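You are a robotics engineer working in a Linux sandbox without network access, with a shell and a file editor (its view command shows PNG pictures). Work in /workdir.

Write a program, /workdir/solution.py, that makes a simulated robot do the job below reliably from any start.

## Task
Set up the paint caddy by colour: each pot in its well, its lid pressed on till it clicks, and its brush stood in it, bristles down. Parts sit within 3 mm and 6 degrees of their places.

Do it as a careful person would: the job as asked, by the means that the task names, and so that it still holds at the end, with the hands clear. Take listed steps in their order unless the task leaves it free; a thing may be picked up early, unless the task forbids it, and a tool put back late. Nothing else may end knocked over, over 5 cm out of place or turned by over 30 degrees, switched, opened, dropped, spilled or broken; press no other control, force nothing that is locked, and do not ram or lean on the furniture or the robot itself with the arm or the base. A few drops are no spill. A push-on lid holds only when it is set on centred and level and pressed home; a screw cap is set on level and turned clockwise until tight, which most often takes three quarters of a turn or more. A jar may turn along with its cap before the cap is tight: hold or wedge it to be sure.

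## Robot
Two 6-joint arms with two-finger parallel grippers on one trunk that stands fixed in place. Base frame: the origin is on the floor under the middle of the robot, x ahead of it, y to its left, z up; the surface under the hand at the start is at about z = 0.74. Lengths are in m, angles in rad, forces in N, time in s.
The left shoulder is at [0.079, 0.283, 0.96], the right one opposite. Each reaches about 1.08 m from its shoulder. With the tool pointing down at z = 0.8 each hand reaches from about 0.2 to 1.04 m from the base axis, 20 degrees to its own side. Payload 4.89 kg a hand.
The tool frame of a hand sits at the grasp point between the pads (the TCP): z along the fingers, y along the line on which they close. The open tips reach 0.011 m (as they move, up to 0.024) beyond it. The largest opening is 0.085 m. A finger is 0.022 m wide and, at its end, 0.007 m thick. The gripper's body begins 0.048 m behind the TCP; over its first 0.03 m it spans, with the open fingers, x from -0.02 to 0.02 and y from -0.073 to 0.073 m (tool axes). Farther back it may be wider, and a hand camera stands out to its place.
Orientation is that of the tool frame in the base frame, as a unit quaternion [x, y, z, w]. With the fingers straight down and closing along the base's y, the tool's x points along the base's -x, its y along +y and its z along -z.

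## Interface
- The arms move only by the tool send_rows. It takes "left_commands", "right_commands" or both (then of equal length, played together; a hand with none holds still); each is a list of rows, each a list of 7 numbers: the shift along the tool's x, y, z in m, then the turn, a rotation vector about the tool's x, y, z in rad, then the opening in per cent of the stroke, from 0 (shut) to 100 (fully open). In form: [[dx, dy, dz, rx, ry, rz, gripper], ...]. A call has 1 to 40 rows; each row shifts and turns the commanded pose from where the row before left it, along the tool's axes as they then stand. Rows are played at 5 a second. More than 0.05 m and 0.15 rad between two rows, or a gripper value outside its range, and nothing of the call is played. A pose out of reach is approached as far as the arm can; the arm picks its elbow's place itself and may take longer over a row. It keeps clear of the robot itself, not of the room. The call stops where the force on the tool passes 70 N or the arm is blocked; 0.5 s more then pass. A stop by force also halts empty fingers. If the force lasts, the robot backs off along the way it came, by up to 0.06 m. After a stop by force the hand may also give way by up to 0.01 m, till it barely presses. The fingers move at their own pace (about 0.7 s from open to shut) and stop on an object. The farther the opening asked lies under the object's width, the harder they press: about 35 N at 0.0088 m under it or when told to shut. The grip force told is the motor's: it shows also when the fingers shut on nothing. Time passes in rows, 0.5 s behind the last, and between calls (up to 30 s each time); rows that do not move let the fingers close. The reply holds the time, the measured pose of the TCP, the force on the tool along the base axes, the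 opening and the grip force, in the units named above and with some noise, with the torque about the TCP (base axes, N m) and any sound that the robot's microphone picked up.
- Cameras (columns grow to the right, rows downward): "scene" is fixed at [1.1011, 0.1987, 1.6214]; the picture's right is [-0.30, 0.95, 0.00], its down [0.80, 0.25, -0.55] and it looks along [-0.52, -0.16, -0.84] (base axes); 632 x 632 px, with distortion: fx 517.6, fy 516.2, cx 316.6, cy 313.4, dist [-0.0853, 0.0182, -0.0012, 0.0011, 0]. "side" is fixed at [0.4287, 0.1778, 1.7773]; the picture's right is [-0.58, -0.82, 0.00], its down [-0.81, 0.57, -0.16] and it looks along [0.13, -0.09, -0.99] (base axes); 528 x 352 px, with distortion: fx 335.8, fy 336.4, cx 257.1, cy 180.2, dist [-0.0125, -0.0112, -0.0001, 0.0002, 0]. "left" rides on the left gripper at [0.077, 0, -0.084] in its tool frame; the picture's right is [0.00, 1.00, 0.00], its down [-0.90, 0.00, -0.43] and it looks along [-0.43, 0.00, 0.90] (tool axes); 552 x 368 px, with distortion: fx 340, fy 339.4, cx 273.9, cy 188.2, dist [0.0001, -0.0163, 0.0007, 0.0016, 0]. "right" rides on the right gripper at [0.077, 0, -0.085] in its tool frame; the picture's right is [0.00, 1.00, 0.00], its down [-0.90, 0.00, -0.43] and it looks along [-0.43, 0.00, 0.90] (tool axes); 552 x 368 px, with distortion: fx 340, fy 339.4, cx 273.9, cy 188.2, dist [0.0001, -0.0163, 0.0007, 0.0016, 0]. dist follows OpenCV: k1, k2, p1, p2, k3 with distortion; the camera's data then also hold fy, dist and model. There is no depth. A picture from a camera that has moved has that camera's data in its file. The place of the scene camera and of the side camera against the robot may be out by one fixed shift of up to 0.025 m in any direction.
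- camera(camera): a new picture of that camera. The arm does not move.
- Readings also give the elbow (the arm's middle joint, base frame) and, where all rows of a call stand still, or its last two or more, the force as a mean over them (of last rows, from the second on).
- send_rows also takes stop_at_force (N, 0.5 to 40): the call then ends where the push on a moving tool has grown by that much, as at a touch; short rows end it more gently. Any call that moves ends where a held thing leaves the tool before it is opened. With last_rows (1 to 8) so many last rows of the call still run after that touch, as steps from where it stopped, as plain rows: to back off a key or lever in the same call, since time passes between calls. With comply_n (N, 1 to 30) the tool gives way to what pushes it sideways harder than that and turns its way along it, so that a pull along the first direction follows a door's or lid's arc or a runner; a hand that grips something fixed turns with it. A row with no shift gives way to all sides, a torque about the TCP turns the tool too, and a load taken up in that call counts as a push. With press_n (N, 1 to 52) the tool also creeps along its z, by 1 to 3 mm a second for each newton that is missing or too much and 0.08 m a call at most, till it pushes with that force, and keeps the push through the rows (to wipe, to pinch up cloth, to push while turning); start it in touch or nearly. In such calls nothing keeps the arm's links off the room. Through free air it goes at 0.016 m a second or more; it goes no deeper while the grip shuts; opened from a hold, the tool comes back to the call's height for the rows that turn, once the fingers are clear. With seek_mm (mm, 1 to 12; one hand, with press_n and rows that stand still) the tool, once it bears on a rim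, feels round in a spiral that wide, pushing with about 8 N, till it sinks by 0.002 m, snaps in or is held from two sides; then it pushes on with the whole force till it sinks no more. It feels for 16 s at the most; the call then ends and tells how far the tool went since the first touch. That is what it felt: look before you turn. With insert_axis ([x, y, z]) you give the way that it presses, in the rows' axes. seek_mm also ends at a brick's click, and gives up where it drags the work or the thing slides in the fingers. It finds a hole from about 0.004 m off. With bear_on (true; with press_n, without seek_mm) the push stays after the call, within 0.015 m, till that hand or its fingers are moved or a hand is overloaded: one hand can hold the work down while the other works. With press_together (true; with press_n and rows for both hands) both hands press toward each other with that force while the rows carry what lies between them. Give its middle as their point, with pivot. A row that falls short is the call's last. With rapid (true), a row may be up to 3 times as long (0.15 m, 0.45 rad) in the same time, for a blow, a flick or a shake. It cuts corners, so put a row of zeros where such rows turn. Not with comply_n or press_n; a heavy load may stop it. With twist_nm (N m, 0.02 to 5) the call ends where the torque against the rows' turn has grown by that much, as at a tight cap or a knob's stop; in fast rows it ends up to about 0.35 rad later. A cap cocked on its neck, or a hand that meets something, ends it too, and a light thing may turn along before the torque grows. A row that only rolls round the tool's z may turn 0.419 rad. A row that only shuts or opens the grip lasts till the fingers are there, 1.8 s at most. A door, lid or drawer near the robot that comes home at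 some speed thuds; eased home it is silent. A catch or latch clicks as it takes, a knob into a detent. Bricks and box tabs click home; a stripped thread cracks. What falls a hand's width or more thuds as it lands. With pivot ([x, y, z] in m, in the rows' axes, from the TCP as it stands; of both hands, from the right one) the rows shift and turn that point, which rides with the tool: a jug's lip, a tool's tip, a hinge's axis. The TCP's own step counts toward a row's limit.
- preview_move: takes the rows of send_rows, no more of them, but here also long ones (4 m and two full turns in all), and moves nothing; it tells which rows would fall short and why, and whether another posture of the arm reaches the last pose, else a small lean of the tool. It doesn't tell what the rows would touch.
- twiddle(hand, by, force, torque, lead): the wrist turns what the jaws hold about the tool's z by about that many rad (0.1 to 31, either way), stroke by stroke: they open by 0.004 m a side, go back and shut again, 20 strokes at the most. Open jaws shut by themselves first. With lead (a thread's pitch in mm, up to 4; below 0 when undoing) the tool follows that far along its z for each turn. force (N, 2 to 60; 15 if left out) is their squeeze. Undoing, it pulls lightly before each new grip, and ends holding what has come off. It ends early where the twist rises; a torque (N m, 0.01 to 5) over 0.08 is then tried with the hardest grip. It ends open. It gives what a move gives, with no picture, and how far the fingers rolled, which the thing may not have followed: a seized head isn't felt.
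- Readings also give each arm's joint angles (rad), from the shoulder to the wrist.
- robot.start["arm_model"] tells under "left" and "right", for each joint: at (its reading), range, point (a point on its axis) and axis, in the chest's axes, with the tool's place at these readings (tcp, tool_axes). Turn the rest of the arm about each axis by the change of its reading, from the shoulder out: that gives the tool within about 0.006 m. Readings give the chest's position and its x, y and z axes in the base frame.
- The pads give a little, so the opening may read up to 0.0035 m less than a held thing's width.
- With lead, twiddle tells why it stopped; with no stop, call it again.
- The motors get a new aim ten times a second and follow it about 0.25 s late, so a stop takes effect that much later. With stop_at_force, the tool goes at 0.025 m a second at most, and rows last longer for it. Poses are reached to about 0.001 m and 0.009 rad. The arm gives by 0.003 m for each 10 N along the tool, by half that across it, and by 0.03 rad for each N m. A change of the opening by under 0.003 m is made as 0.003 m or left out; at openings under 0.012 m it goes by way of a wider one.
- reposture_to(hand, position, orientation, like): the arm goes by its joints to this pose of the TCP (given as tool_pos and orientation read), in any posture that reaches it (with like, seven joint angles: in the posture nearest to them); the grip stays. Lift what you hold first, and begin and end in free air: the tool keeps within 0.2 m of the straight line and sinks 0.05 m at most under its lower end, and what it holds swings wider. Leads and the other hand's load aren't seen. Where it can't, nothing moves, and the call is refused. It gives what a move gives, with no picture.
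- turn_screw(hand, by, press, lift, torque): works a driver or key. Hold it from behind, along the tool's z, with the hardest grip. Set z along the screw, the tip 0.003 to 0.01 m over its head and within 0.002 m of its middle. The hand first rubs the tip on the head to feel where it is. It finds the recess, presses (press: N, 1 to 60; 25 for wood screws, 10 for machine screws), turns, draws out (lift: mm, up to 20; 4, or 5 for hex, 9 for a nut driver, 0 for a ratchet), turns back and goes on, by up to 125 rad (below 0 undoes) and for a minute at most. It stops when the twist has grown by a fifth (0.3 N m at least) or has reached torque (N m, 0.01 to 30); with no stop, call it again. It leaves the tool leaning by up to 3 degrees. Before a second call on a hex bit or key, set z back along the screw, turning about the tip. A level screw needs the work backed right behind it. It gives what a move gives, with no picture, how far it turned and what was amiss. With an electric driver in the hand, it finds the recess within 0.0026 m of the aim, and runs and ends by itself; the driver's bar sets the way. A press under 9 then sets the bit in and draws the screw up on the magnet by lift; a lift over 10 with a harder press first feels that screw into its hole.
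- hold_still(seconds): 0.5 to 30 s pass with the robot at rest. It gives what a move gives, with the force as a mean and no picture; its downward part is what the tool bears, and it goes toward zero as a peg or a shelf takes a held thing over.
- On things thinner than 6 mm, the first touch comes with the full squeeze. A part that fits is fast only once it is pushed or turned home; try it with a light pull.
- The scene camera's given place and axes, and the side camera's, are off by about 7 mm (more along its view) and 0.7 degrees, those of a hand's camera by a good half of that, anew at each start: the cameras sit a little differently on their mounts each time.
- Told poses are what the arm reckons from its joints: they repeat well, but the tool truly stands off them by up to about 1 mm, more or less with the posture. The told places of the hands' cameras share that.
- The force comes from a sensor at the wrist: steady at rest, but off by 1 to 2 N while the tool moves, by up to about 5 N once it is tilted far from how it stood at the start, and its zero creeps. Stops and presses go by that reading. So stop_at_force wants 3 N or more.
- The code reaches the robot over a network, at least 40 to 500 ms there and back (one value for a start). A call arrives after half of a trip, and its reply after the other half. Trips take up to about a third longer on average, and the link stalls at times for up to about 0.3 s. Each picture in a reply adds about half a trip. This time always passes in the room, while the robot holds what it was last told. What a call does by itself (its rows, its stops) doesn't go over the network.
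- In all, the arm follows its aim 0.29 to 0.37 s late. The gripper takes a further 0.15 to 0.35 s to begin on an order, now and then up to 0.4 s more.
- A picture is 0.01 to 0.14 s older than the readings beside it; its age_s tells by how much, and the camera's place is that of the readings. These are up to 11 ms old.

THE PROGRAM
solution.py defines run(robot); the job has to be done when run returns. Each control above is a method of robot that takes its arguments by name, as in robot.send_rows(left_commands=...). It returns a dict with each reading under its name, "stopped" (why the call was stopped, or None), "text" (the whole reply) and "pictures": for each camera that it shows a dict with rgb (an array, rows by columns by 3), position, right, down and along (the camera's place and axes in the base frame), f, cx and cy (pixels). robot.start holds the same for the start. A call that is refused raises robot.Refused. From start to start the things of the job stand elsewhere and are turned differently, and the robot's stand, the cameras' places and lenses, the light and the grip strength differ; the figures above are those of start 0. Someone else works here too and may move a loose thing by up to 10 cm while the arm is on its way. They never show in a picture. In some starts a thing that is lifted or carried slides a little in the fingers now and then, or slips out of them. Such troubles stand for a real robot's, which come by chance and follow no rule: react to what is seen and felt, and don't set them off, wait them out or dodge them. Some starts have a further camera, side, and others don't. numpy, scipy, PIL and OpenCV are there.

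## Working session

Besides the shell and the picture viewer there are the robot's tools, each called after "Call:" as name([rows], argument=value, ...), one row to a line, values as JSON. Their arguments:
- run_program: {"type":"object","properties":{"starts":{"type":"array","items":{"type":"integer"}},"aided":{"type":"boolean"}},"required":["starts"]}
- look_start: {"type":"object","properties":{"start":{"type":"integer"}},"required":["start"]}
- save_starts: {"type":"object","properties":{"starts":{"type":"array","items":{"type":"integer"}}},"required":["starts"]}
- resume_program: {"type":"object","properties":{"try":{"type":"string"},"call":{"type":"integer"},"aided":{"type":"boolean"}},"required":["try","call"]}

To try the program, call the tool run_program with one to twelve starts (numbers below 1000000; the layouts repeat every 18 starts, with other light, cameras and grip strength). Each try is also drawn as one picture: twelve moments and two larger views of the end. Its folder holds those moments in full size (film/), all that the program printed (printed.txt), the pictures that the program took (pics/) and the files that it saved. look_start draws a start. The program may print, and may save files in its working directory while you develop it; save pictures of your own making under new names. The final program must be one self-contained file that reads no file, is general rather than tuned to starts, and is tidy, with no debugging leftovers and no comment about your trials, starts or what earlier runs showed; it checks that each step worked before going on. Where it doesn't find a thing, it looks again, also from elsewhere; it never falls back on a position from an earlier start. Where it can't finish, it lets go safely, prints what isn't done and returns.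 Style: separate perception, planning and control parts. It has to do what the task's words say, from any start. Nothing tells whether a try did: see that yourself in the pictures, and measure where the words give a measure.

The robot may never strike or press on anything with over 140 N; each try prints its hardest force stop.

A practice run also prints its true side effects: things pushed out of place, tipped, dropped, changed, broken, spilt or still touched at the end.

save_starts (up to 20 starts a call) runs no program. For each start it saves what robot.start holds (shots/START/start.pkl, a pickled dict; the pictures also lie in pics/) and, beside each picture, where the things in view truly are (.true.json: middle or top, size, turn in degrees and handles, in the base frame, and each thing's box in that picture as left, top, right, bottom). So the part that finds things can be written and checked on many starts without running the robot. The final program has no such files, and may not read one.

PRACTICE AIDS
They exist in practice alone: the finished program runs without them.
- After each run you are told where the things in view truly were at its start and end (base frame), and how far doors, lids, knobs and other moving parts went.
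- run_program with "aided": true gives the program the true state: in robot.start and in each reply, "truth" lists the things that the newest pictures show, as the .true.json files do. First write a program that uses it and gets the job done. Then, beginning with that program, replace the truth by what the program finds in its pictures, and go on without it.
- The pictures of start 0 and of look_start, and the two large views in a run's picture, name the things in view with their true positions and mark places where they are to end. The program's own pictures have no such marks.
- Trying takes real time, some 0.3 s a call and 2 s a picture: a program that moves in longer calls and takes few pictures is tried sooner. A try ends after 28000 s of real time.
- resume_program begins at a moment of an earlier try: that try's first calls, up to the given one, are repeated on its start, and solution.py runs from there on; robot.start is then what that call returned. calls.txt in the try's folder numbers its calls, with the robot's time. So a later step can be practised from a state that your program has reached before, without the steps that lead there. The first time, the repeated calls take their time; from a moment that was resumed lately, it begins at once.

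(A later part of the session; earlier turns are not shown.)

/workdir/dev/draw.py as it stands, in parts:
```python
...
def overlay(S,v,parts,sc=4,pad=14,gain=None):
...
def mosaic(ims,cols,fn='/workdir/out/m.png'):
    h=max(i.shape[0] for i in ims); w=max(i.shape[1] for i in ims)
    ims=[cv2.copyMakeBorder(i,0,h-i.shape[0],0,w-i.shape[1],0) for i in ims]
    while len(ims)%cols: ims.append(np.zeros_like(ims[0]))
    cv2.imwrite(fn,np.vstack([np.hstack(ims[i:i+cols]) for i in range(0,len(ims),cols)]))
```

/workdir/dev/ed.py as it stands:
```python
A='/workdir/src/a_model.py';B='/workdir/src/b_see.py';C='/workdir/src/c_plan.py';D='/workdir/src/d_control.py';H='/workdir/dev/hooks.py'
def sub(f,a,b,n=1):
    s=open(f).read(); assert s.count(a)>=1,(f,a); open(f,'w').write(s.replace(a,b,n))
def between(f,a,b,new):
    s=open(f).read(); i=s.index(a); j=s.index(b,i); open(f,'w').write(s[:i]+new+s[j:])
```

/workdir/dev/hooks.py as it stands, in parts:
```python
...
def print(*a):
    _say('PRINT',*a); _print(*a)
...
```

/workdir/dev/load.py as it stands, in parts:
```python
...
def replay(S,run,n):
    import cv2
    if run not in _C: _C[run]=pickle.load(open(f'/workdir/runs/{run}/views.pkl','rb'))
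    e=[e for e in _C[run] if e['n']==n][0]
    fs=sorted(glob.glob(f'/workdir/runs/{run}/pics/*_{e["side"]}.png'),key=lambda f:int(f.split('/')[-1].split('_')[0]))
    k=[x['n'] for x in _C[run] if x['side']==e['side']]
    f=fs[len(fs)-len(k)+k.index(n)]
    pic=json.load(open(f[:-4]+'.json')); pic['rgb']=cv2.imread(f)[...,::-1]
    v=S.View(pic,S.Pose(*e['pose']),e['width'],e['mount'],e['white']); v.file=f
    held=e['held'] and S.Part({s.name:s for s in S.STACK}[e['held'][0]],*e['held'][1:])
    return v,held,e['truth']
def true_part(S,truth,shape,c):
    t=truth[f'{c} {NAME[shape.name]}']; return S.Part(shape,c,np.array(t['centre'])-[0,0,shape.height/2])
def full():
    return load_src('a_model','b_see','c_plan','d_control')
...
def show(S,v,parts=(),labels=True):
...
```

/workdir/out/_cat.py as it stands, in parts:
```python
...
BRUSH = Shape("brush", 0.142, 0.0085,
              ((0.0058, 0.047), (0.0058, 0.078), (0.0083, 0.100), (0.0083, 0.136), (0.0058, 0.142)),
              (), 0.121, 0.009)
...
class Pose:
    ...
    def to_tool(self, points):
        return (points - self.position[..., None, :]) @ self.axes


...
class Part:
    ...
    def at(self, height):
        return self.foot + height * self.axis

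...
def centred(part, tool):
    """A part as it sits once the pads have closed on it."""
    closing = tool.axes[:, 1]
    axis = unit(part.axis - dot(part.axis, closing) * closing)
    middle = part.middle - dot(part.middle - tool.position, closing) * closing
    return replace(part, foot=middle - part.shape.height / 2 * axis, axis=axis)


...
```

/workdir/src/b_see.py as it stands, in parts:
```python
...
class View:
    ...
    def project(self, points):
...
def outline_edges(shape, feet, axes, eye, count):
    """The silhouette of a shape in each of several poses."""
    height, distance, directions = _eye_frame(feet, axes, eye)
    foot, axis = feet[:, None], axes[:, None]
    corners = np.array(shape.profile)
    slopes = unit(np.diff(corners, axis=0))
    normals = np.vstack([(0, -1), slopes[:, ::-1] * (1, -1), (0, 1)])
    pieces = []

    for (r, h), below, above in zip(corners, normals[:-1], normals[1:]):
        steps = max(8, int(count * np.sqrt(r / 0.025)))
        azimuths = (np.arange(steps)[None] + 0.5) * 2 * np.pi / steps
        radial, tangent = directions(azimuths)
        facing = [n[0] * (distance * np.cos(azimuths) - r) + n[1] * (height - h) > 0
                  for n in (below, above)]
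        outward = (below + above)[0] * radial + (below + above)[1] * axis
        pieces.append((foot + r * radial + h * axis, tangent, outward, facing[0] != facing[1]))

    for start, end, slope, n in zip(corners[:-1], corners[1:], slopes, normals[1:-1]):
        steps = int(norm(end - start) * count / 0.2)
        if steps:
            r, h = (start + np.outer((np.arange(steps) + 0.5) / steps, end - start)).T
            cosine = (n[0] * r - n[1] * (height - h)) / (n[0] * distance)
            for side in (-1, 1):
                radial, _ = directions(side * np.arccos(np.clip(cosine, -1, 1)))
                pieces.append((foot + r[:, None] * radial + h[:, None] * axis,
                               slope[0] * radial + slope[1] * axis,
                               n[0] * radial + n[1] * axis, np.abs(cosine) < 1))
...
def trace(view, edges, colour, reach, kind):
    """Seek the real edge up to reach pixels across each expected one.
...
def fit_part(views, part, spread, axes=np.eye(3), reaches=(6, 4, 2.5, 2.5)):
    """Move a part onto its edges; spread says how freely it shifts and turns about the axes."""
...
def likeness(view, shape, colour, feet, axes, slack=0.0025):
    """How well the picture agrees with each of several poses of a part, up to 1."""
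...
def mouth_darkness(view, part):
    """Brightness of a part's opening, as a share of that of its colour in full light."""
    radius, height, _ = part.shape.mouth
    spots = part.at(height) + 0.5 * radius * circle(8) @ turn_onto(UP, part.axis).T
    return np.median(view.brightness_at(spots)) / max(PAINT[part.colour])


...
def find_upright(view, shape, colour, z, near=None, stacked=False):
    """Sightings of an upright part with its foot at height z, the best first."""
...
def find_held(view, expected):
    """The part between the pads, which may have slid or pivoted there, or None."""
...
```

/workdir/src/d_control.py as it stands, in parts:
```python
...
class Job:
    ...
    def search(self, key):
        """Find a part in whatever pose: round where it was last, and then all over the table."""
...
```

```bash
cd /workdir; sed -n 398,450p runs/015_start2/trace.txt | cut -c1-170; echo ------; sed -n 215,262p runs/015_start1/trace.txt | cut -c1-190; echo -----;  sed -n 390,424p runs/015_start1/trace.txt | cut -c1-170
```

```text
install orange lid
hover orange lid
  #299 t534 r n11 d455.9 g42  pos [0.6497, -0.3799, 0.8896] F [0.1, 0.8, -0.4] w 0.036 0.0 
  #300 t536 r n1 d35.4 g42  pos [0.6489, -0.3784, 0.8548] F [0.4, 0.5, 0.4] w 0.036 0.0 
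  #301 t537 r n1 d0.0 g87  pos [0.6491, -0.3787, 0.8546] F [0.5, 0.0, -0.2] w 0.0739 0.0 
  #302 cam right
   grip right lean 0 roll 0.03 gap 99.4 err [-0.8, 0.8, -0.2] true_tilt 0
  #303 t539 r n2 d46.6 g87  pos [0.6493, -0.3798, 0.8073] F [-0.9, 0.5, 0.2] w 0.0739 0.1 
  #304 t542 r n1 d37.1 g87 {'stop_at_force': 5} pos [0.6495, -0.3787, 0.7708] F [0.7, 1.0, -0.6] w 0.0739 0.0 
  #305 t543 r n1 d6.6 g87 {'stop_at_force': 5} pos [0.649, -0.3796, 0.7643] F [0.1, 0.5, -0.2] w 0.0739 0.1 
  #306 cam right
PRINT Setback: the orange lid is no longer between the fingers.
  #307 t545 r n2 d70.0 g87  pos [0.6497, -0.3789, 0.8344] F [0.5, 1.4, -1.0] w 0.0739 0.0 
search orange lid
look_round 
  #308 t546 r n1 d23.0 g87  pos [0.6493, -0.379, 0.8573] F [-0.2, 0.9, -1.0] w 0.0739 0.1 
  #309 t550 r n15 d23.4 g87  pos [0.6601, -0.3543, 0.857] F [-1.1, 0.6, -0.1] w 0.0739 0.1 
  #310 t552 r n1 d0.0 g100  pos [0.6601, -0.3542, 0.8569] F [-1.0, 0.6, 0.0] w 0.0851 0.2 
  #311 cam right
  #312 t554 r n4 d157.0 g100  pos [0.6588, -0.354, 1.0141] F [-1.3, 1.3, -0.7] w 0.0851 0.1 
  #313 t559 r n20 d71.2 g100  pos [0.7447, -0.3664, 1.0142] F [-0.8, 0.0, -0.7] w 0.0851 0.0 
  #314 cam right
  #315 t564 r n16 d222.7 g100  pos [0.5062, -0.4259, 1.0131] F [1.8, -0.3, 0.1] w 0.0851 0.2 
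  #316 t565 r n1 d26.5 g100  pos [0.5048, -0.4263, 0.9871] F [1.9, 0.1, 0.7] w 0.0851 0.1 
  #317 cam right
  #318 t568 r n5 d130.5 g100  pos [0.599, -0.3327, 0.9871] F [-0.8, 1.1, 0.6] w 0.0851 0.0 
  #319 t569 r n4 d149.7 g100  pos [0.5991, -0.3349, 0.8373] F [0.1, 1.0, 1.1] w 0.0851 0.1 
  #320 cam right
   exactly None o1.00 m1.00 x0.00 tilt 0.0 err [-1.3, -0.0, -0.3] true_tilt 0 o0.96 m0.94 x0.06 tilt 0.0 err [-0.8, 0.6, -0.2] true_tilt 0
   rough [[0.594, -0.407, 0.758]]
look_round 
  #321 t572 r n1 d27.4 g100  pos [0.5989, -0.3351, 0.8645] F [-0.7, 0.9, 0.2] w 0.0848 0.1 
  #322 t579 r n32 d28.1 g100  pos [0.6056, -0.3824, 0.8648] F [-0.7, 0.9, 0.2] w 0.0851 0.0 
  #323 cam right
  #324 t582 r n4 d156.4 g100  pos [0.6059, -0.3827, 1.0216] F [0.6, 1.2, -0.2] w 0.0851 0.1 
  #325 t586 r n20 d70.3 g100  pos [0.6897, -0.4021, 1.0201] F [-0.8, 0.7, -0.8] w 0.0851 0.2 
  #326 cam right
  #327 t591 r n16 d222.5 g100  pos [0.4466, -0.4435, 1.0211] F [1.9, 0.2, 0.2] w 0.0851 0.2 
  #328 t592 r n1 d27.2 g100  pos [0.447, -0.4434, 0.9934] F [1.4, -0.2, 0.7] w 0.0851 0.0 
  #329 cam right
  #330 t595 r n6 d129.2 g100  pos [0.5464, -0.3583, 0.9932] F [0.3, 0.8, 0.7] w 0.0851 0.2 
  #331 t597 r n4 d148.5 g100  pos [0.5453, -0.3584, 0.8451] F [-0.5, 1.2, 1.3] w 0.0851 0.0 
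  #332 cam right
   exactly orange lid o0.99 m0.00 x0.00 tilt 179.2 err [-0.6, 0.9, -2.2] true_tilt 0 o0.98 m0.92 x0.08 tilt 0.6 err [-0.5, 0.9, 0.2] true_tilt 0
   noted orange lid [ 0.593 -0.408  0.751] [0.01 0.   1.  ] loose err [-0.5, 0.9, 0.2] true_tilt 0
hover orange lid
  #333 t600 r n1 d9.3 g100  pos [0.5456, -0.3587, 0.8543] F [-0.5, 0.7, 0.5] w 0.0851 0.1 
  #334 t605 r n18 d60.1 g100  pos [0.5935, -0.4082, 0.8541] F [-0.3, 1.5, 0.0] w 0.0848 0.0 
  #335 t606 r n1 d0.0 g87  pos [0.5935, -0.4082, 0.854] F [-0.2, 1.6, -0.1] w 0.0739 0.1 
  #336 cam right
   grip right lean 0 roll -0.03 gap 153.7 err [0.1, 0.8, -0.3] true_tilt 0
  #337 t609 r n2 d46.1 g87  pos [0.594, -0.4082, 0.8083] F [0.0, 0.6, 0.2] w 0.0739 0.1 
  #338 t611 r n1 d38.2 g87 {'stop_at_force': 5} pos [0.5943, -0.4081, 0.7702] F [0.3, 0.2, 0.5] w 0.0739 0.1 
------
  #161 t228 l n6 d256.4 g80  pos [0.6271, 0.2491, 0.8828] F [0.1, -0.6, -0.2] w 0.0685 0.2 
  #162 cam left
   grip left lean 0 roll -0.07 gap 32.7 err [2.0, 0.2, 0.5] true_tilt 0
  #163 t229 l n1 d40.0 g80  pos [0.6262, 0.2506, 0.8428] F [0.3, -0.3, 0.1] w 0.0685 0.2 
  #164 t232 l n1 d42.6 g80 {'stop_at_force': 5} pos [0.6253, 0.2497, 0.8008] F [0.3, -0.1, 0.2] w 0.0685 0.1 
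  #165 t233 l n1 d6.6 g80 {'stop_at_force': 5} pos [0.6262, 0.2506, 0.794] F [0.0, -0.1, 0.5] w 0.0685 0.0 
  #166 cam left
  #167 t235 l n1 d0.0 g0  pos [0.6261, 0.2505, 0.7941] F [-0.1, -0.2, 0.5] w 0.0493 27.4 
  #168 t236 l n2 d30.0 g0  pos [0.6258, 0.2505, 0.8238] F [0.6, -0.1, -0.4] w 0.0493 28.1 
   grasped o0.99 m0.94 x0.06 tilt 0.5 slant 0
aim left
  #169 t237 l n3 d86.1 g0  pos [0.6264, 0.2503, 0.9097] F [-0.2, 0.5, -0.6] w 0.0493 27.6 
  #170 t240 l n7 d190.0 g0  pos [0.648, 0.0603, 0.9098] F [-0.4, 0.3, 0.0] w 0.0493 27.7 
  #171 cam left
   held in tool [-0.1, 0.5, 10.8] tilt 0.1 err [2.2, -0.3, 0.5] true_tilt 0
   goal [0.6075, 0.0793, 0.746] 
insert left orange pot
  #172 t241 l n2 d44.7 g0  pos [0.6072, 0.0799, 0.9103] F [-0.1, 0.1, -0.3] w 0.0493 27.3 
  #173 t242 l n3 d60.6 g0  pos [0.6072, 0.0783, 0.85] F [0.1, -0.3, 0.1] w 0.0493 27.4 
  #174 t244 l n1 d16.3 g0 {'stop_at_force': 5} pos [0.607, 0.0798, 0.8332] F [-0.2, 0.1, -0.1] w 0.0493 27.6 
  #175 t245 l n1 d4.5 g0 {'stop_at_force': 5} pos [0.608, 0.079, 0.8293] F [0.0, 0.0, -0.5] w 0.0493 27.7 
  #176 t246 l n1 d5.6 g0 {'stop_at_force': 5} pos [0.6077, 0.0784, 0.8234] F [-0.1, -0.3, -0.2] w 0.0493 27.7 
  #177 t247 l n1 d5.4 g0 {'stop_at_force': 5} pos [0.6065, 0.0792, 0.8283] F [-0.1, -0.1, -0.3] w 0.0493 28.0 
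  #178 t248 l n1 d4.6 g0 {'stop_at_force': 5} pos [0.6074, 0.0786, 0.8244] F [0.0, 0.2, -0.3] w 0.0493 27.8 
   lined up: foot-goal [-0.1, -0.2, 24.6] tilt 0.1
  #179 t250 l n23 d27.1 g0 {'stop_at_force': 6} pos [0.6076, 0.0787, 0.8158] F [0.3, 0.1, -0.5] w 0.0493 27.8 stopped in row 11 (left hand): FORCE
PRINT Setback: the orange pot stops 16 mm short of its place.
  #180 t252 l n3 d70.0 g0  pos [0.6076, 0.0787, 0.8854] F [0.0, 0.1, -0.3] w 0.0493 27.6 
aim left
  #181 t253 l n1 d24.4 g0  pos [0.6075, 0.0788, 0.9094] F [0.1, 0.1, -0.7] w 0.0493 27.6 
  #182 t254 l n2 d39.6 g0  pos [0.6258, 0.0436, 0.9104] F [-0.1, 0.2, -0.3] w 0.0493 27.8 
  #183 cam left
   held in tool [-0.1, 0.2, 11.1] tilt 0.1 err [1.8, -0.2, -0.2] true_tilt 1
   goal [0.6075, 0.079, 0.746] 
insert left orange pot
  #184 t255 l n2 d39.7 g0  pos [0.6074, 0.079, 0.9102] F [0.2, 0.1, -0.5] w 0.0493 27.4 
  #185 t256 l n3 d60.1 g0  pos [0.6078, 0.0787, 0.8503] F [-0.1, 0.2, 0.0] w 0.0493 27.7 
  #186 t258 l n1 d16.2 g0 {'stop_at_force': 5} pos [0.6079, 0.0786, 0.8338] F [-0.4, -0.1, 0.1] w 0.0493 27.5 
  #187 t259 l n1 d4.8 g0 {'stop_at_force': 5} pos [0.607, 0.079, 0.8291] F [0.0, 0.1, 0.2] w 0.0493 27.7 
  #188 t260 l n1 d5.1 g0 {'stop_at_force': 5} pos [0.6072, 0.0791, 0.8246] F [-0.3, 0.1, -0.3] w 0.0493 27.1 
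   lined up: foot-goal [0.1, 0.1, 24.5] tilt 0.4
  #189 t265 l n23 d27.0 g0 {'stop_at_force': 6} pos [0.6073, 0.0788, 0.8001] F [0.2, -0.4, 0.1] w 0.0493 27.7 stopped in row 23 (left hand): FORCE
  #190 t267 l n1 d0.0 g80  pos [0.6074, 0.0787, 0.8001] F [0.0, -0.2, 0.2] w 0.0685 0.1 
confirm left orange pot
  #191 t268 l n1 d40.0 g80  pos [0.6074, 0.0786, 0.8398] F [0.0, 0.3, -0.1] w 0.0685 0.0 
  #192 t269 l n1 d10.3 g80  pos [0.6071, 0.0787, 0.8498] F [0.1, 0.0, -0.5] w 0.0685 0.1 
  #193 cam left
   placed? orange pot True 1 o0.22 m0.85 x0.15 tilt 0.0 err [2.4, -1.0, 0.6] true_tilt 0 off [-0.1, 0.1, 0.1]
-----
  #286 cam left
   placed? red lid True 1 o0.58 m1.00 x0.00 tilt 0.0 err [2.0, -0.6, 0.4] true_tilt 0 off [2.2, -0.1, 0.4]
install green lid
hover green lid
  #287 t403 l n9 d358.8 g42  pos [0.5436, 0.467, 0.907] F [-0.4, 0.1, -0.2] w 0.0355 0.0 
  #288 t404 l n2 d52.5 g42  pos [0.5444, 0.4672, 0.8543] F [-0.1, 0.0, -0.1] w 0.0355 0.0 
  #289 t406 l n1 d0.0 g87  pos [0.5443, 0.4673, 0.8543] F [0.0, -0.3, 0.1] w 0.0749 0.0 
  #290 cam left
PRINT Setback: the green lid is not where it was.
  #291 t407 l n2 d70.0 g87  pos [0.5443, 0.4671, 0.9249] F [-0.5, 0.2, -0.4] w 0.0749 0.1 
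search green lid
look_round 
  #292 t411 l n16 d29.1 g87  pos [0.5156, 0.4843, 0.9243] F [-1.2, 0.1, -1.4] w 0.0749 0.1 
  #293 t412 l n2 d68.3 g87  pos [0.5146, 0.484, 0.8563] F [-1.3, -0.2, -0.6] w 0.0744 0.0 
  #294 t413 l n1 d0.0 g100  pos [0.5145, 0.4841, 0.8563] F [-1.0, 0.0, -0.9] w 0.0851 0.1 
  #295 cam left
  #296 t415 l n4 d157.9 g100  pos [0.5147, 0.4841, 1.014] F [-1.4, 0.1, -1.3] w 0.0851 0.0 
  #297 t419 l n16 d111.5 g100  pos [0.6396, 0.4753, 1.0144] F [-0.3, -0.3, 1.1] w 0.0851 0.0 
  #298 cam left
  #299 t424 l n20 d191.3 g100  pos [0.4449, 0.3527, 1.0151] F [3.0, 0.5, -0.2] w 0.0851 0.1 
  #300 t424 l n1 d28.2 g100  pos [0.4439, 0.3534, 0.9865] F [2.9, 0.5, 0.2] w 0.0851 0.0 
  #301 cam left
  #302 t426 l n6 d145.4 g100  pos [0.56, 0.4444, 0.9857] F [1.0, 0.2, 0.6] w 0.0851 0.0 
  #303 t428 l n3 d127.9 g100  pos [0.5601, 0.4445, 0.8582] F [1.2, 0.1, 0.8] w 0.0851 0.0 
  #304 cam left
   exactly green lid o0.92 m0.00 x0.00 tilt 178.7 err [1.5, 0.1, -1.8] true_tilt 0 o0.92 m0.77 x0.23 tilt 1.1 err [1.6, -0.0, 0.6] true_tilt 0
   noted green lid [0.545 0.465 0.752] [0.02 0.01 1.  ] loose err [1.6, -0.0, 0.6] true_tilt 0
hover green lid
  #305 t433 l n15 d22.4 g100  pos [0.5441, 0.4651, 0.8583] F [0.3, 0.0, -0.7] w 0.0851 0.1 
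  #306 t434 l n1 d4.0 g100  pos [0.5451, 0.4659, 0.8541] F [0.0, 0.2, -0.1] w 0.0851 0.1 
  #307 t435 l n1 d0.0 g87  pos [0.5459, 0.4652, 0.854] F [-0.2, 0.0, -0.7] w 0.0744 0.0 
  #308 cam left
PRINT Setback: the green lid is not where it was.
  #309 t436 l n2 d70.0 g87  pos [0.5449, 0.4656, 0.9242] F [-0.4, -0.1, -0.6] w 0.0744 0.1 
search green lid
```

View /workdir/runs/015_start10/film/07_2670s.png

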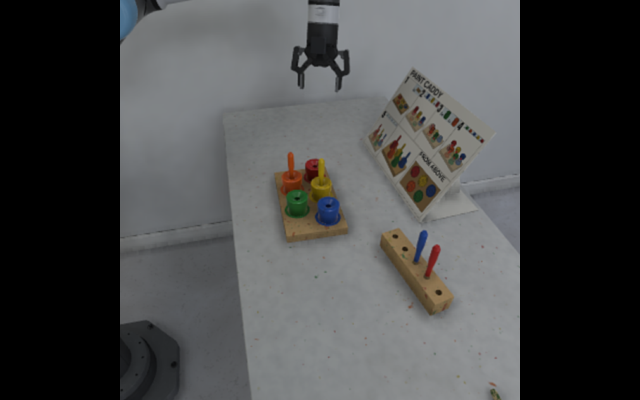

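```bash
cd /workdir/dev; cat > t17.py <<'E'
from load import *; from draw import *
S=full()
ims=[]
for n in (290,308):
    v,held,tr=replay(S,'015_start1',n)
    p=true_part(S,tr,S.LID,'green')
    s=S.fit_part([v],p,S.STANDING)
    print(n,s.outline,s.mouth,S.mouth_darkness(v,s.part),(s.part.foot-p.foot)*1e3, S.likeness(v,S.LID,'green',s.part.foot[None],s.part.axis[None]), S.find_upright(v,S.LID,'green',.74))
    ims.append(overlay(S,v,[(s.part,(255,0,255))],5)); ims.append(overlay(S,v,[(s.part,(255,0,255))],5)*0+cv2.resize(show(S,v,labels=False),ims[-1].shape[1::-1]))
mosaic(ims,2)
E
python t17.py
```

```text
290 0.9661016949152542 0.8958333333333334 0.30398884 [1.61476813 0.16998049 0.05516791] [0.8375] []
308 0.9830508474576272 0.8333333333333334 0.32675332 [1.74784908 0.39445038 0.16069912] [0.796875] []
```

View /workdir/out/m.png

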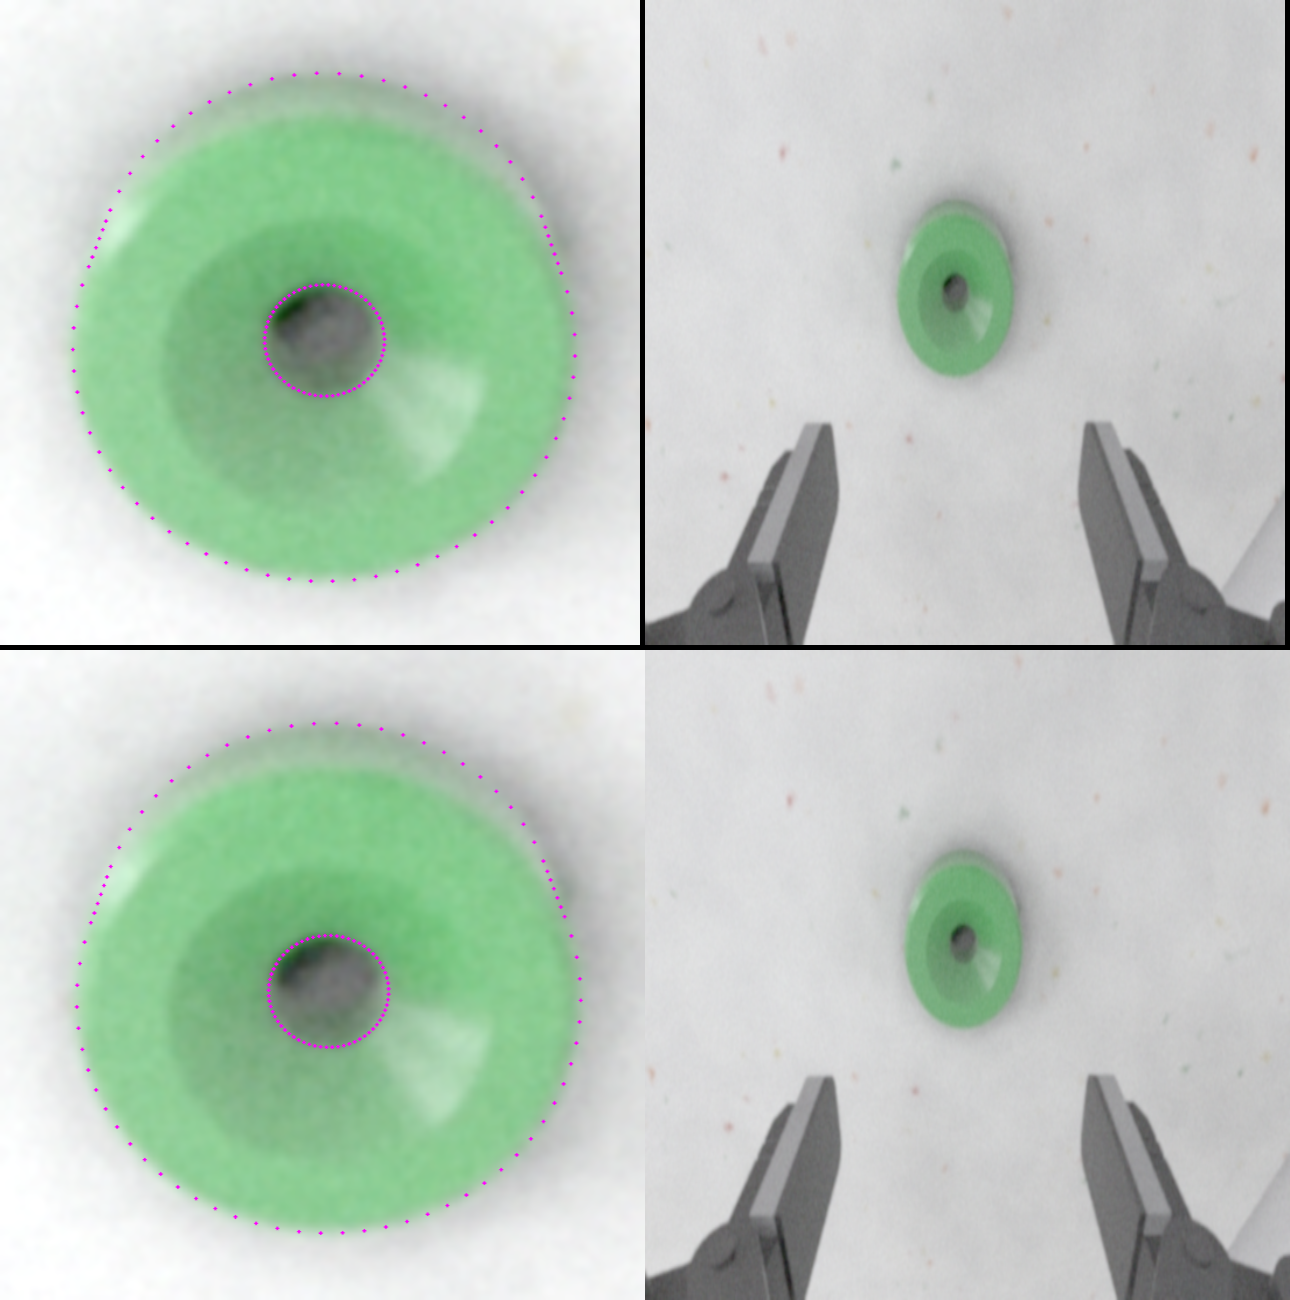

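```bash
cd /workdir/dev; grep -h -A8 "lined up" ../runs/01[45]*/trace.txt | grep -E "stop_at_force': 6" | awk '{print $4,$5,$12,$(NF-4),$(NF-3),$NF}' | head -90 | column -c 200; grep -n -B22 -A3 "stops 53" ../runs/015_start14/trace.txt | cut -c1-170
```

```text
2687-  #1931 t2834 r n1 d26.9 g38  pos [0.924, -0.1875, 0.9437] F [0.3, 1.0, 2.4] w 0.0323 0.0 
2688-  #1932 t2838 r n2 d57.5 g38 {'stop_at_force': 5} pos [0.9232, -0.1865, 0.8848] F [0.7, 0.8, 2.6] w 0.0323 0.0 
2689-  #1933 t2838 r n1 d4.6 g38 {'stop_at_force': 5} pos [0.9233, -0.1864, 0.8811] F [0.6, 0.7, 2.4] w 0.0323 0.1 
2690-  #1934 cam right
2691-  #1935 t2840 r n1 d0.0 g0  pos [0.9236, -0.1874, 0.8812] F [0.7, 0.9, 2.5] w 0.0168 39.8 
2692-  #1936 t2842 r n3 d60.0 g0  pos [0.9235, -0.1875, 0.9405] F [0.9, 0.8, 1.5] w 0.0168 40.4 
2693-   grasped o0.91 m0.00 x0.00 tilt 0.7 slant 26
2694-aim right
2695-  #1937 t2843 r n4 d117.6 g0  pos [0.9236, -0.1866, 1.0577] F [0.9, 1.0, 1.7] w 0.0168 39.4 
2696-  #1938 t2846 r n10 d173.4 g0  pos [0.8749, -0.0069, 1.0584] F [-0.8, 0.4, 0.2] w 0.0168 40.0 
2697-  #1939 t2848 r n3 d60.3 g0  pos [0.8754, -0.0072, 0.9982] F [-1.1, 0.6, 0.7] w 0.0168 39.3 
2698-  #1940 cam right
2699-   held in tool [-1.4, 1.2, 21.8] tilt 0.3 err [2.6, 2.3, -4.8] true_tilt 1
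2700-   goal [0.8764, 0.0494, 0.749] err [-0.6, 0.4, 0.0] true_tilt 0
2701-insert right green brush
2702-  #1941 t2849 r n2 d52.1 g0  pos [0.8663, 0.0447, 0.9975] F [-0.9, 0.1, 0.6] w 0.0168 39.9 
2703-  #1942 t2850 r n1 d12.5 g0  pos [0.8678, 0.0443, 0.9862] F [-0.9, 0.7, 0.7] w 0.0168 39.6 
2704-  #1943 t2852 r n1 d17.2 g0 {'stop_at_force': 5} pos [0.8665, 0.0438, 0.9685] F [-1.0, 0.8, 0.9] w 0.0168 40.1 
2705-  #1944 t2853 r n1 d4.5 g0 {'stop_at_force': 5} pos [0.8675, 0.0444, 0.9644] F [-1.0, 0.9, 0.9] w 0.0168 39.4 
2706-  #1945 t2854 r n1 d5.4 g0 {'stop_at_force': 5} pos [0.8665, 0.0444, 0.9587] F [-1.1, 0.5, 1.0] w 0.0168 39.7 
2707-   lined up: foot-goal [-0.4, 0.0, 69.7] tilt 0.1
2708-  #1946 t2856 r n24 d59.7 g0 {'stop_at_force': 6} pos [0.8664, 0.0448, 0.9417] F [-0.7, 0.9, 2.2] w 0.0168 39.4 stopped in row 10 (right hand): FORCE
2709:PRINT Setback: the green brush stops 53 mm short of its place.
2710-  #1947 t2858 r n3 d70.0 g0  pos [0.8661, 0.0438, 1.0116] F [-1.1, 0.9, 0.1] w 0.0168 40.2 
2711-aim right
2712-  #1948 t2859 r n2 d51.8 g0  pos [0.834, 0.0846, 1.0117] F [-0.7, 0.3, 0.4] w 0.0168 39.3 bash: column: command not found
```

```bash
cd /workdir/dev; cat > stat.py <<'E'
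import re,sys,glob
for f in sorted(sum([glob.glob(f'/workdir/runs/{p}*/trace.txt') for p in sys.argv[1:]],[])):
    L=open(f).read().splitlines(); print(f.split('/')[-2])
    for i,l in enumerate(L):
        if l.startswith('insert'):
            held=[x for x in L[max(0,i-4):i] if 'held in tool' in x]
            goal=[x for x in L[max(0,i-4):i] if 'goal' in x]
            j=next((k for k in range(i,min(len(L),i+40)) if 'lined up' in L[k]),None)
            if j is None: continue
            z0=float(re.search(r'pos \[.*?, .*?, (.*?)\]',L[j-1]).group(1)); d0=float(re.search(r'foot-goal \[.*?, .*?, (.*?)\]',L[j]).group(1))
            k=j+1
            while "stop_at_force': 6" in L[k+1]: k+=1
            z1=float(re.search(r'pos \[.*?, .*?, (.*?)\]',L[k]).group(1))
            print('  ',l[7:].ljust(20),'end %.1f'%(d0+(z1-z0)*1e3),'FORCE' if 'FORCE' in L[k] else 'free ',held[-1][held[-1].index('tilt'):] if held else '',goal[-1][goal[-1].find('err'):] if 'err' in goal[-1] else '')
E
mv stat.py st.py; python st.py 014 015
```

```text
014_start0
   right blue pot       end -1.6 free  tilt 0.1 err [1.9, -1.0, -1.1] true_tilt 0 
   left yellow pot      end 0.4 FORCE tilt 0.5 err [0.8, 0.5, 0.5] true_tilt 1 
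   left red pot         end 0.5 FORCE tilt 0.1 err [0.0, 0.1, 0.9] true_tilt 1 
   left green pot       end 1.1 FORCE tilt 0.3 err [0.5, 0.9, 0.9] true_tilt 1 
   left orange pot      end 0.9 FORCE tilt 0.3 err [0.6, 0.6, 0.3] true_tilt 1 
   right red brush      end 1.6 FORCE tilt 0.4 err [1.0, -1.9, 1.0] true_tilt 1 err [2.2, -1.8, 0.0] true_tilt 0
   right yellow brush   end 0.1 FORCE tilt 0.4 err [1.0, -1.8, -0.9] true_tilt 1 err [1.8, -1.0, 0.0] true_tilt 0
   right blue brush     end 0.1 FORCE tilt 0.3 err [1.3, -1.7, -0.8] true_tilt 1 err [1.0, -1.7, 0.0] true_tilt 0
   right green brush    end 0.2 FORCE tilt 0.4 err [0.4, -1.3, -0.4] true_tilt 1 err [1.2, -1.4, 0.0] true_tilt 0
015_start1
   left blue pot        end -0.2 FORCE tilt 0.1 err [2.2, -1.1, -0.0] true_tilt 0 
   left yellow pot      end 0.1 FORCE tilt 0.4 err [1.7, -0.6, 0.7] true_tilt 0 
   left red pot         end 0.1 free  tilt 0.2 err [1.7, -0.3, -0.1] true_tilt 0 
   left green pot       end 0.6 FORCE tilt 0.2 err [1.7, -0.8, 0.8] true_tilt 1 
   left orange pot      end 16.0 FORCE tilt 0.1 err [2.2, -0.3, 0.5] true_tilt 0 
   left orange pot      end 0.0 FORCE tilt 0.1 err [1.8, -0.2, -0.2] true_tilt 1 
015_start10
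   left red pot         end -0.9 free  tilt 0.3 err [-0.1, 0.0, -0.9] true_tilt 0 
   left yellow pot      end -0.9 free  tilt 0.3 err [-0.3, -0.7, -0.3] true_tilt 0 
   right blue pot       end -0.8 free  tilt 0.3 err [1.4, 2.3, -0.9] true_tilt 0 
   left orange pot      end -1.1 free  tilt 0.6 err [-0.0, -0.3, -1.3] true_tilt 1 
   left green pot       end -1.2 FORCE tilt 0.4 err [-0.4, -0.8, -0.6] true_tilt 1 
   right yellow brush   end 0.1 free  tilt 0.4 err [0.8, 2.2, -1.0] true_tilt 1 err [-0.1, 1.9, 0.0] true_tilt 0
   right orange brush   end 0.0 free  tilt 0.3 err [0.9, 2.3, -0.6] true_tilt 1 err [0.2, 1.5, 0.0] true_tilt 0
015_start14
   left blue pot        end 0.3 free  tilt 0.3 err [1.1, -0.5, -0.0] true_tilt 0 
   left yellow pot      end 0.4 FORCE tilt 0.2 err [1.1, -0.8, 0.7] true_tilt 0 
   left red pot         end -0.2 FORCE tilt 0.5 err [1.3, -0.7, 0.3] true_tilt 1 
   left green pot       end -0.1 FORCE tilt 0.3 err [1.6, -0.8, 0.3] true_tilt 1 
   left orange pot      end 1.1 FORCE tilt 0.3 err [0.9, -0.4, 0.9] true_tilt 0 
   right green brush    end 52.7 FORCE tilt 0.3 err [2.6, 2.3, -4.8] true_tilt 1 err [-0.6, 0.4, 0.0] true_tilt 0
   right green brush    end -2.2 free  tilt 0.3 err [2.6, 2.2, -4.6] true_tilt 0 err [-0.2, 0.4, 0.0] true_tilt 0
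   right yellow brush   end -1.6 free  tilt 0.2 err [1.1, 1.2, -2.3] true_tilt 1 err [0.2, 0.2, 0.0] true_tilt 0
015_start2
   right blue pot       end 0.0 FORCE tilt 0.3 err [1.0, 1.4, -0.5] true_tilt 0 
   left yellow pot      end 0.6 FORCE tilt 0.1 err [-0.4, -1.2, 0.1] true_tilt 0 
   left red pot         end 0.0 free  tilt 0.2 err [0.3, -0.7, 0.0] true_tilt 0 
   left green pot       end 0.6 FORCE tilt 0.3 err [-0.5, -0.7, -0.1] true_tilt 0 
   left orange pot      end 0.4 FORCE tilt 0.2 err [-0.3, -0.5, -0.3] true_tilt 0 
   right blue brush     end 1.1 FORCE tilt 0.2 err [0.7, 1.6, 0.5] true_tilt 1 err [0.3, 1.2, 0.0] true_tilt 0
   right green brush    end 0.1 free  tilt 0.4 err [0.3, 1.4, -0.2] true_tilt 1 err [-0.1, 1.1, 0.0] true_tilt 0
   right yellow brush   end 0.5 free  tilt 0.3 err [0.3, 1.4, 0.0] true_tilt 1 err [0.2, 1.7, 0.0] true_tilt 0
   right orange brush   end 1.1 FORCE tilt 0.2 err [-0.2, 1.6, 0.1] true_tilt 1 err [-0.5, 1.6, 0.0] true_tilt 0
   right red brush      end 1.6 FORCE tilt 0.4 err [0.5, 1.2, 0.8] true_tilt 1 err [-0.2, 1.4, 0.0] true_tilt 0
```

```bash
cd /workdir/dev; grep -n "held in tool" ../runs/015_start14/trace.txt | tail -4; cat > t17.py <<'E'
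from load import *; from draw import *
import pickle
S=full()
ims=[]
for run,ns in (('015_start14',(1934,1940)),):
  for n in ns:
    v,held,tr=replay(S,run,n)
    p=true_part(S,tr,S.BRUSH,'green')
    if held is None: held=p
    h=S.find_held(v,held)
    print(n,(held.middle-p.middle)*1e3,(h.middle-p.middle)*1e3, v.tool.to_tool(held.at(.121)[None])*1e3)
    ims.append(overlay(S,v,[(h,(255,0,255)),(held,(0,255,255))],3,40)); ims.append(show(S,v,labels=False))
mosaic(ims,2)
E
python t17.py
```

```text
8173:   held in tool [-0.9, -1.2, 7.8] tilt 20.4 err [0.3, -0.5, 0.9] true_tilt 20
8176:   held in tool [-1.0, -1.3, 8.1] tilt 20.4 err [0.8, -0.6, 1.0] true_tilt 19
8179:   held in tool [-1.0, -0.5, 8.0] tilt 0.9 err [0.7, -0.4, 0.2] true_tilt 0
8182:   held in tool [-0.3, -1.0, 7.6] tilt 16.8 err [0.9, -0.4, 0.3] true_tilt 18
1934 [0. 0. 0.] [ 1.62217187 -3.08674752 -3.72402804] [[-1.56480957  0.4216314  16.49950296]]
1940 [ 1.77959863  0.69536645 -2.86371713] [ 2.63081423  2.31411959 -4.83366435] [[-1.02491653e+00  2.80432330e-14  1.94000269e+01]]
```

View /workdir/out/m.png

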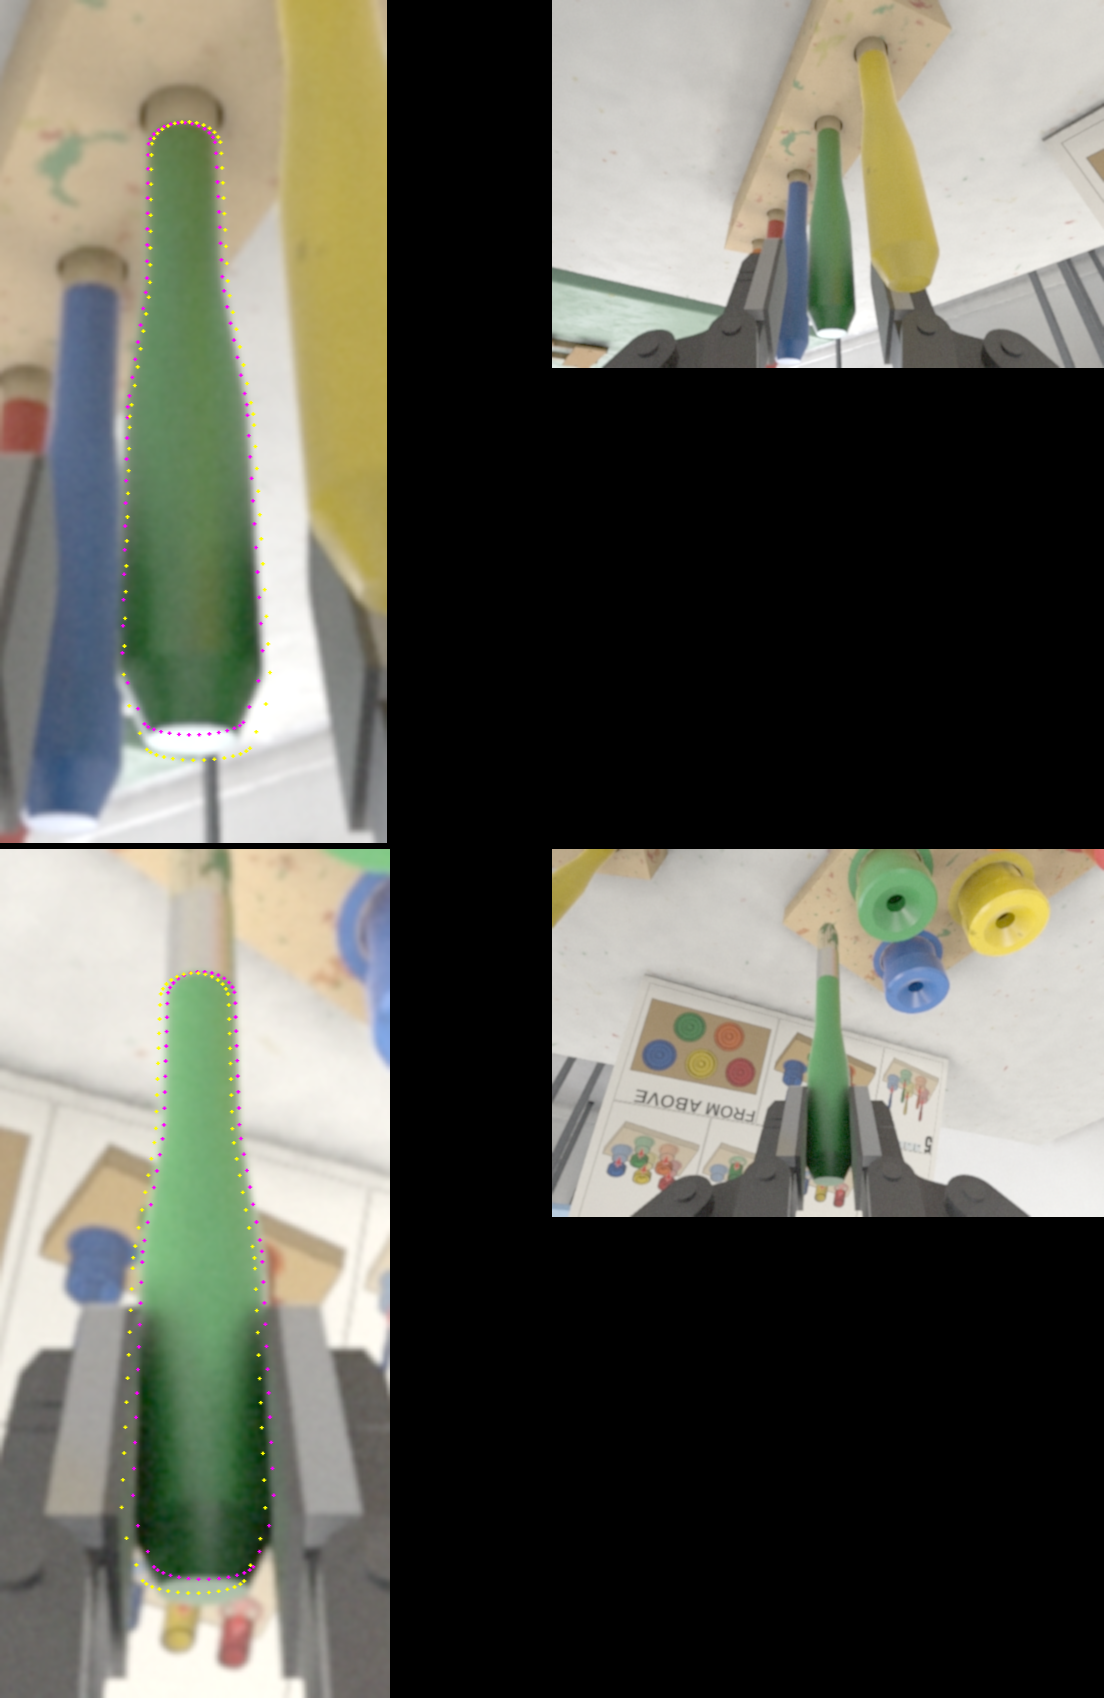

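```bash
cd /workdir/dev; cat > t18.py <<'E'
from load import *
import pickle,sys
S=full()
for run in sys.argv[1:]:
    L=pickle.load(open(f'/workdir/runs/{run}/views.pkl','rb'))
    for i,e in enumerate(L):
        if e['held'] and e['held'][0]=='brush':
            v,held,tr=replay(S,run,e['n'])
            p=true_part(S,tr,S.BRUSH,held.colour)
            start=S.centred(S.replace(p,foot=p.foot+[.0005,.0015*(run!='014_start0')-.0015*(run=='014_start0'),0]),v.tool)
            h=S.find_held(v,start)
            print(run,e['n'],held.colour.ljust(6),'lean %2.0f'%np.degrees(np.arccos(min(1,-v.tool.axes[2,2]))),'old',((held.middle-p.middle)*1e3).round(1),'new',h and ((h.middle-p.middle)*1e3).round(1), h and round(np.degrees(h.tilt),1))
E
python - <<'E'
from ed import *
sub(B,'''        outward = (below + above)[0] * radial + (below + above)[1] * axis
        pieces.append((foot + r * radial + h * axis, tangent, outward, facing[0] != facing[1]))
''','''        outward = (below + above)[0] * radial + (below + above)[1] * axis
        glares = facing[1] & (height - h < 0.6 * distance) & (shape is BRUSH and h == shape.height)
        pieces.append((foot + r * radial + h * axis, tangent, outward,
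                       (facing[0] != facing[1]) & ~glares))
''')
sub(B,'''    """The silhouette of a shape in each of several poses."""''','''    """The silhouette of a shape in each of several poses, but for a brush's top that may glare."""''')
E
python t18.py 014_start0 015_start2 015_start10 015_start14
```

```text
014_start0 385 red    lean  2 old [ 0.8 -1.5 -0.8] new [ 0.9 -1.9  1.3] 0.4
014_start0 442 yellow lean  1 old [ 0.1 -2.3 -0.7] new [ 0.7 -1.9 -0.4] 0.3
014_start0 488 blue   lean  1 old [ 0.2 -0.9 -1. ] new [ 1.4 -1.7 -0.9] 0.3
014_start0 531 orange lean  0 old [ 0.8 -0.3 -0.8] new [ 0.1 -0.8  0. ] 0.2
014_start0 534 orange lean  0 old [ 0.8 -0.4 -0.7] new [ 0.1 -0.8 -0. ] 0.3
014_start0 537 orange lean  0 old [ 0.8 -0.4 -0.9] new [ 0.1 -0.8 -0. ] 0.3
014_start0 541 orange lean  0 old [ 0.7 -1.3 -1. ] new [ 2.4 -1.8 -2.5] 0.1
014_start0 572 orange lean  1 old [ 0.9 -0.  -1.1] new [-0.  -0.6  0. ] 0.1
014_start0 575 orange lean  1 old [ 1.7 -0.1 -0.9] new [ 0.2 -0.9  0. ] 0.1
014_start0 578 orange lean  1 old [ 1.1  0.4 -1.2] new [-0.2 -0.4  0. ] 0.1
014_start0 582 orange lean  1 old [ 1.  -0.6 -0.6] new [ 2.3 -1.4 -3.6] 0.4
014_start0 613 orange lean  1 old [ 1.1 -0.9 -0.4] new [ 0.4 -1.3 -0. ] 0.2
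014_start0 616 orange lean  1 old [ 0.8 -0.3 -0.9] new [ 0.1 -0.8  0. ] 0.2
014_start0 619 orange lean  1 old [ 0.5 -0.1 -1.2] new [-0.1 -0.5 -0. ] 0.1
014_start0 623 orange lean  0 old [ 0.8 -0.5 -1.4] new [ 2.8 -1.4 -3.9] 0.3
014_start0 654 orange lean  1 old [ 1.7  0.6 -1. ] new [-0.1 -0.4  0. ] 0.2
014_start0 658 orange lean  1 old [ 1.6 -0.6 -0.8] new [ 2.1 -1.4 -2.3] 0.3
014_start0 675 green  lean  1 old [ 0.3  0.1 -0.7] new [ 0.7 -1.2 -1.1] 0.2
015_start2 412 blue   lean 17 old [ 2.6  1.1 -0.1] new [-0.7  1.   2.9] 0.1
015_start2 439 green  lean 17 old [2.1 1.1 0. ] new [-0.4  1.1  0.9] 0.3
015_start2 466 yellow lean 17 old [ 0.  -0.2  0.3] new [ 2.5  2.4 -3.7] 0.4
015_start2 495 orange lean 17 old [ 2.4  0.7 -0.3] new [-6.7 -1.4 11.5] 0.2
015_start2 537 red    lean  8 old [ 0.9 -0.1 -0.1] new [0.8 1.3 0.3] 0.3
015_start10 1290 yellow lean 17 old [ 0.3  0.7 -1.4] new [ 3.7  3.4 -5.7] 0.4
015_start10 1314 orange lean 25 old [ 2.1  1.5 -0.5] new [0.4 2.  0. ] 0.3
015_start14 1940 green  lean 26 old [ 1.8  0.7 -2.9] new [ 0.5  1.3 -2. ] 0.4
015_start14 1950 green  lean 26 old [ 2.8  2.3 -4.9] new [ 2.7  2.3 -4.6] 0.1
015_start14 1976 yellow lean 34 old [ 1.2 -0.4 -1.5] new [ 1.1  1.2 -2.2] 0.2
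```

```bash
cd /workdir/dev; python - <<'E'
from ed import *
sub(B,'''        glares = facing[1] & (height - h < 0.6 * distance) & (shape is BRUSH and h == shape.height)
        pieces.append((foot + r * radial + h * axis, tangent, outward,
                       (facing[0] != facing[1]) & ~glares))
''','''        pieces.append((foot + r * radial + h * axis, tangent, outward, facing[0] != facing[1]))
''')
sub(B,'''    """The silhouette of a shape in each of several poses, but for a brush's top that may glare."""''','''    """The silhouette of a shape in each of several poses."""''')
E
cat > t19.py <<'E'
from load import *; from draw import *
S=full(); ims=[]
for run,ns in (('014_start0',(385,442,488,541,675)),('015_start2',(412,439,466,495,537)),('015_start10',(1290,1314)),('015_start14',(1940,1976))):
  for n in ns:
    v,held,tr=replay(S,run,n)
    c=v.project(held.at(.14)).astype(int); x0=c[0]-45;y0=min(c[1]-45,368-80)
    im=v.rgb[y0:y0+80,x0:x0+90]; im=(np.sqrt((im/1.3).clip(0,1))*255).astype(np.uint8)
    im=np.ascontiguousarray(cv2.resize(im,None,fx=3,fy=3,interpolation=cv2.INTER_CUBIC)[...,::-1])
    cv2.putText(im,'%d'%np.degrees(np.arccos(min(1,-v.tool.axes[2,2]))),(5,20),0,.7,(255,255,255),2)
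    ims.append(im)
mosaic(ims,5)
E
python t19.py
```

```text
(no output)
```

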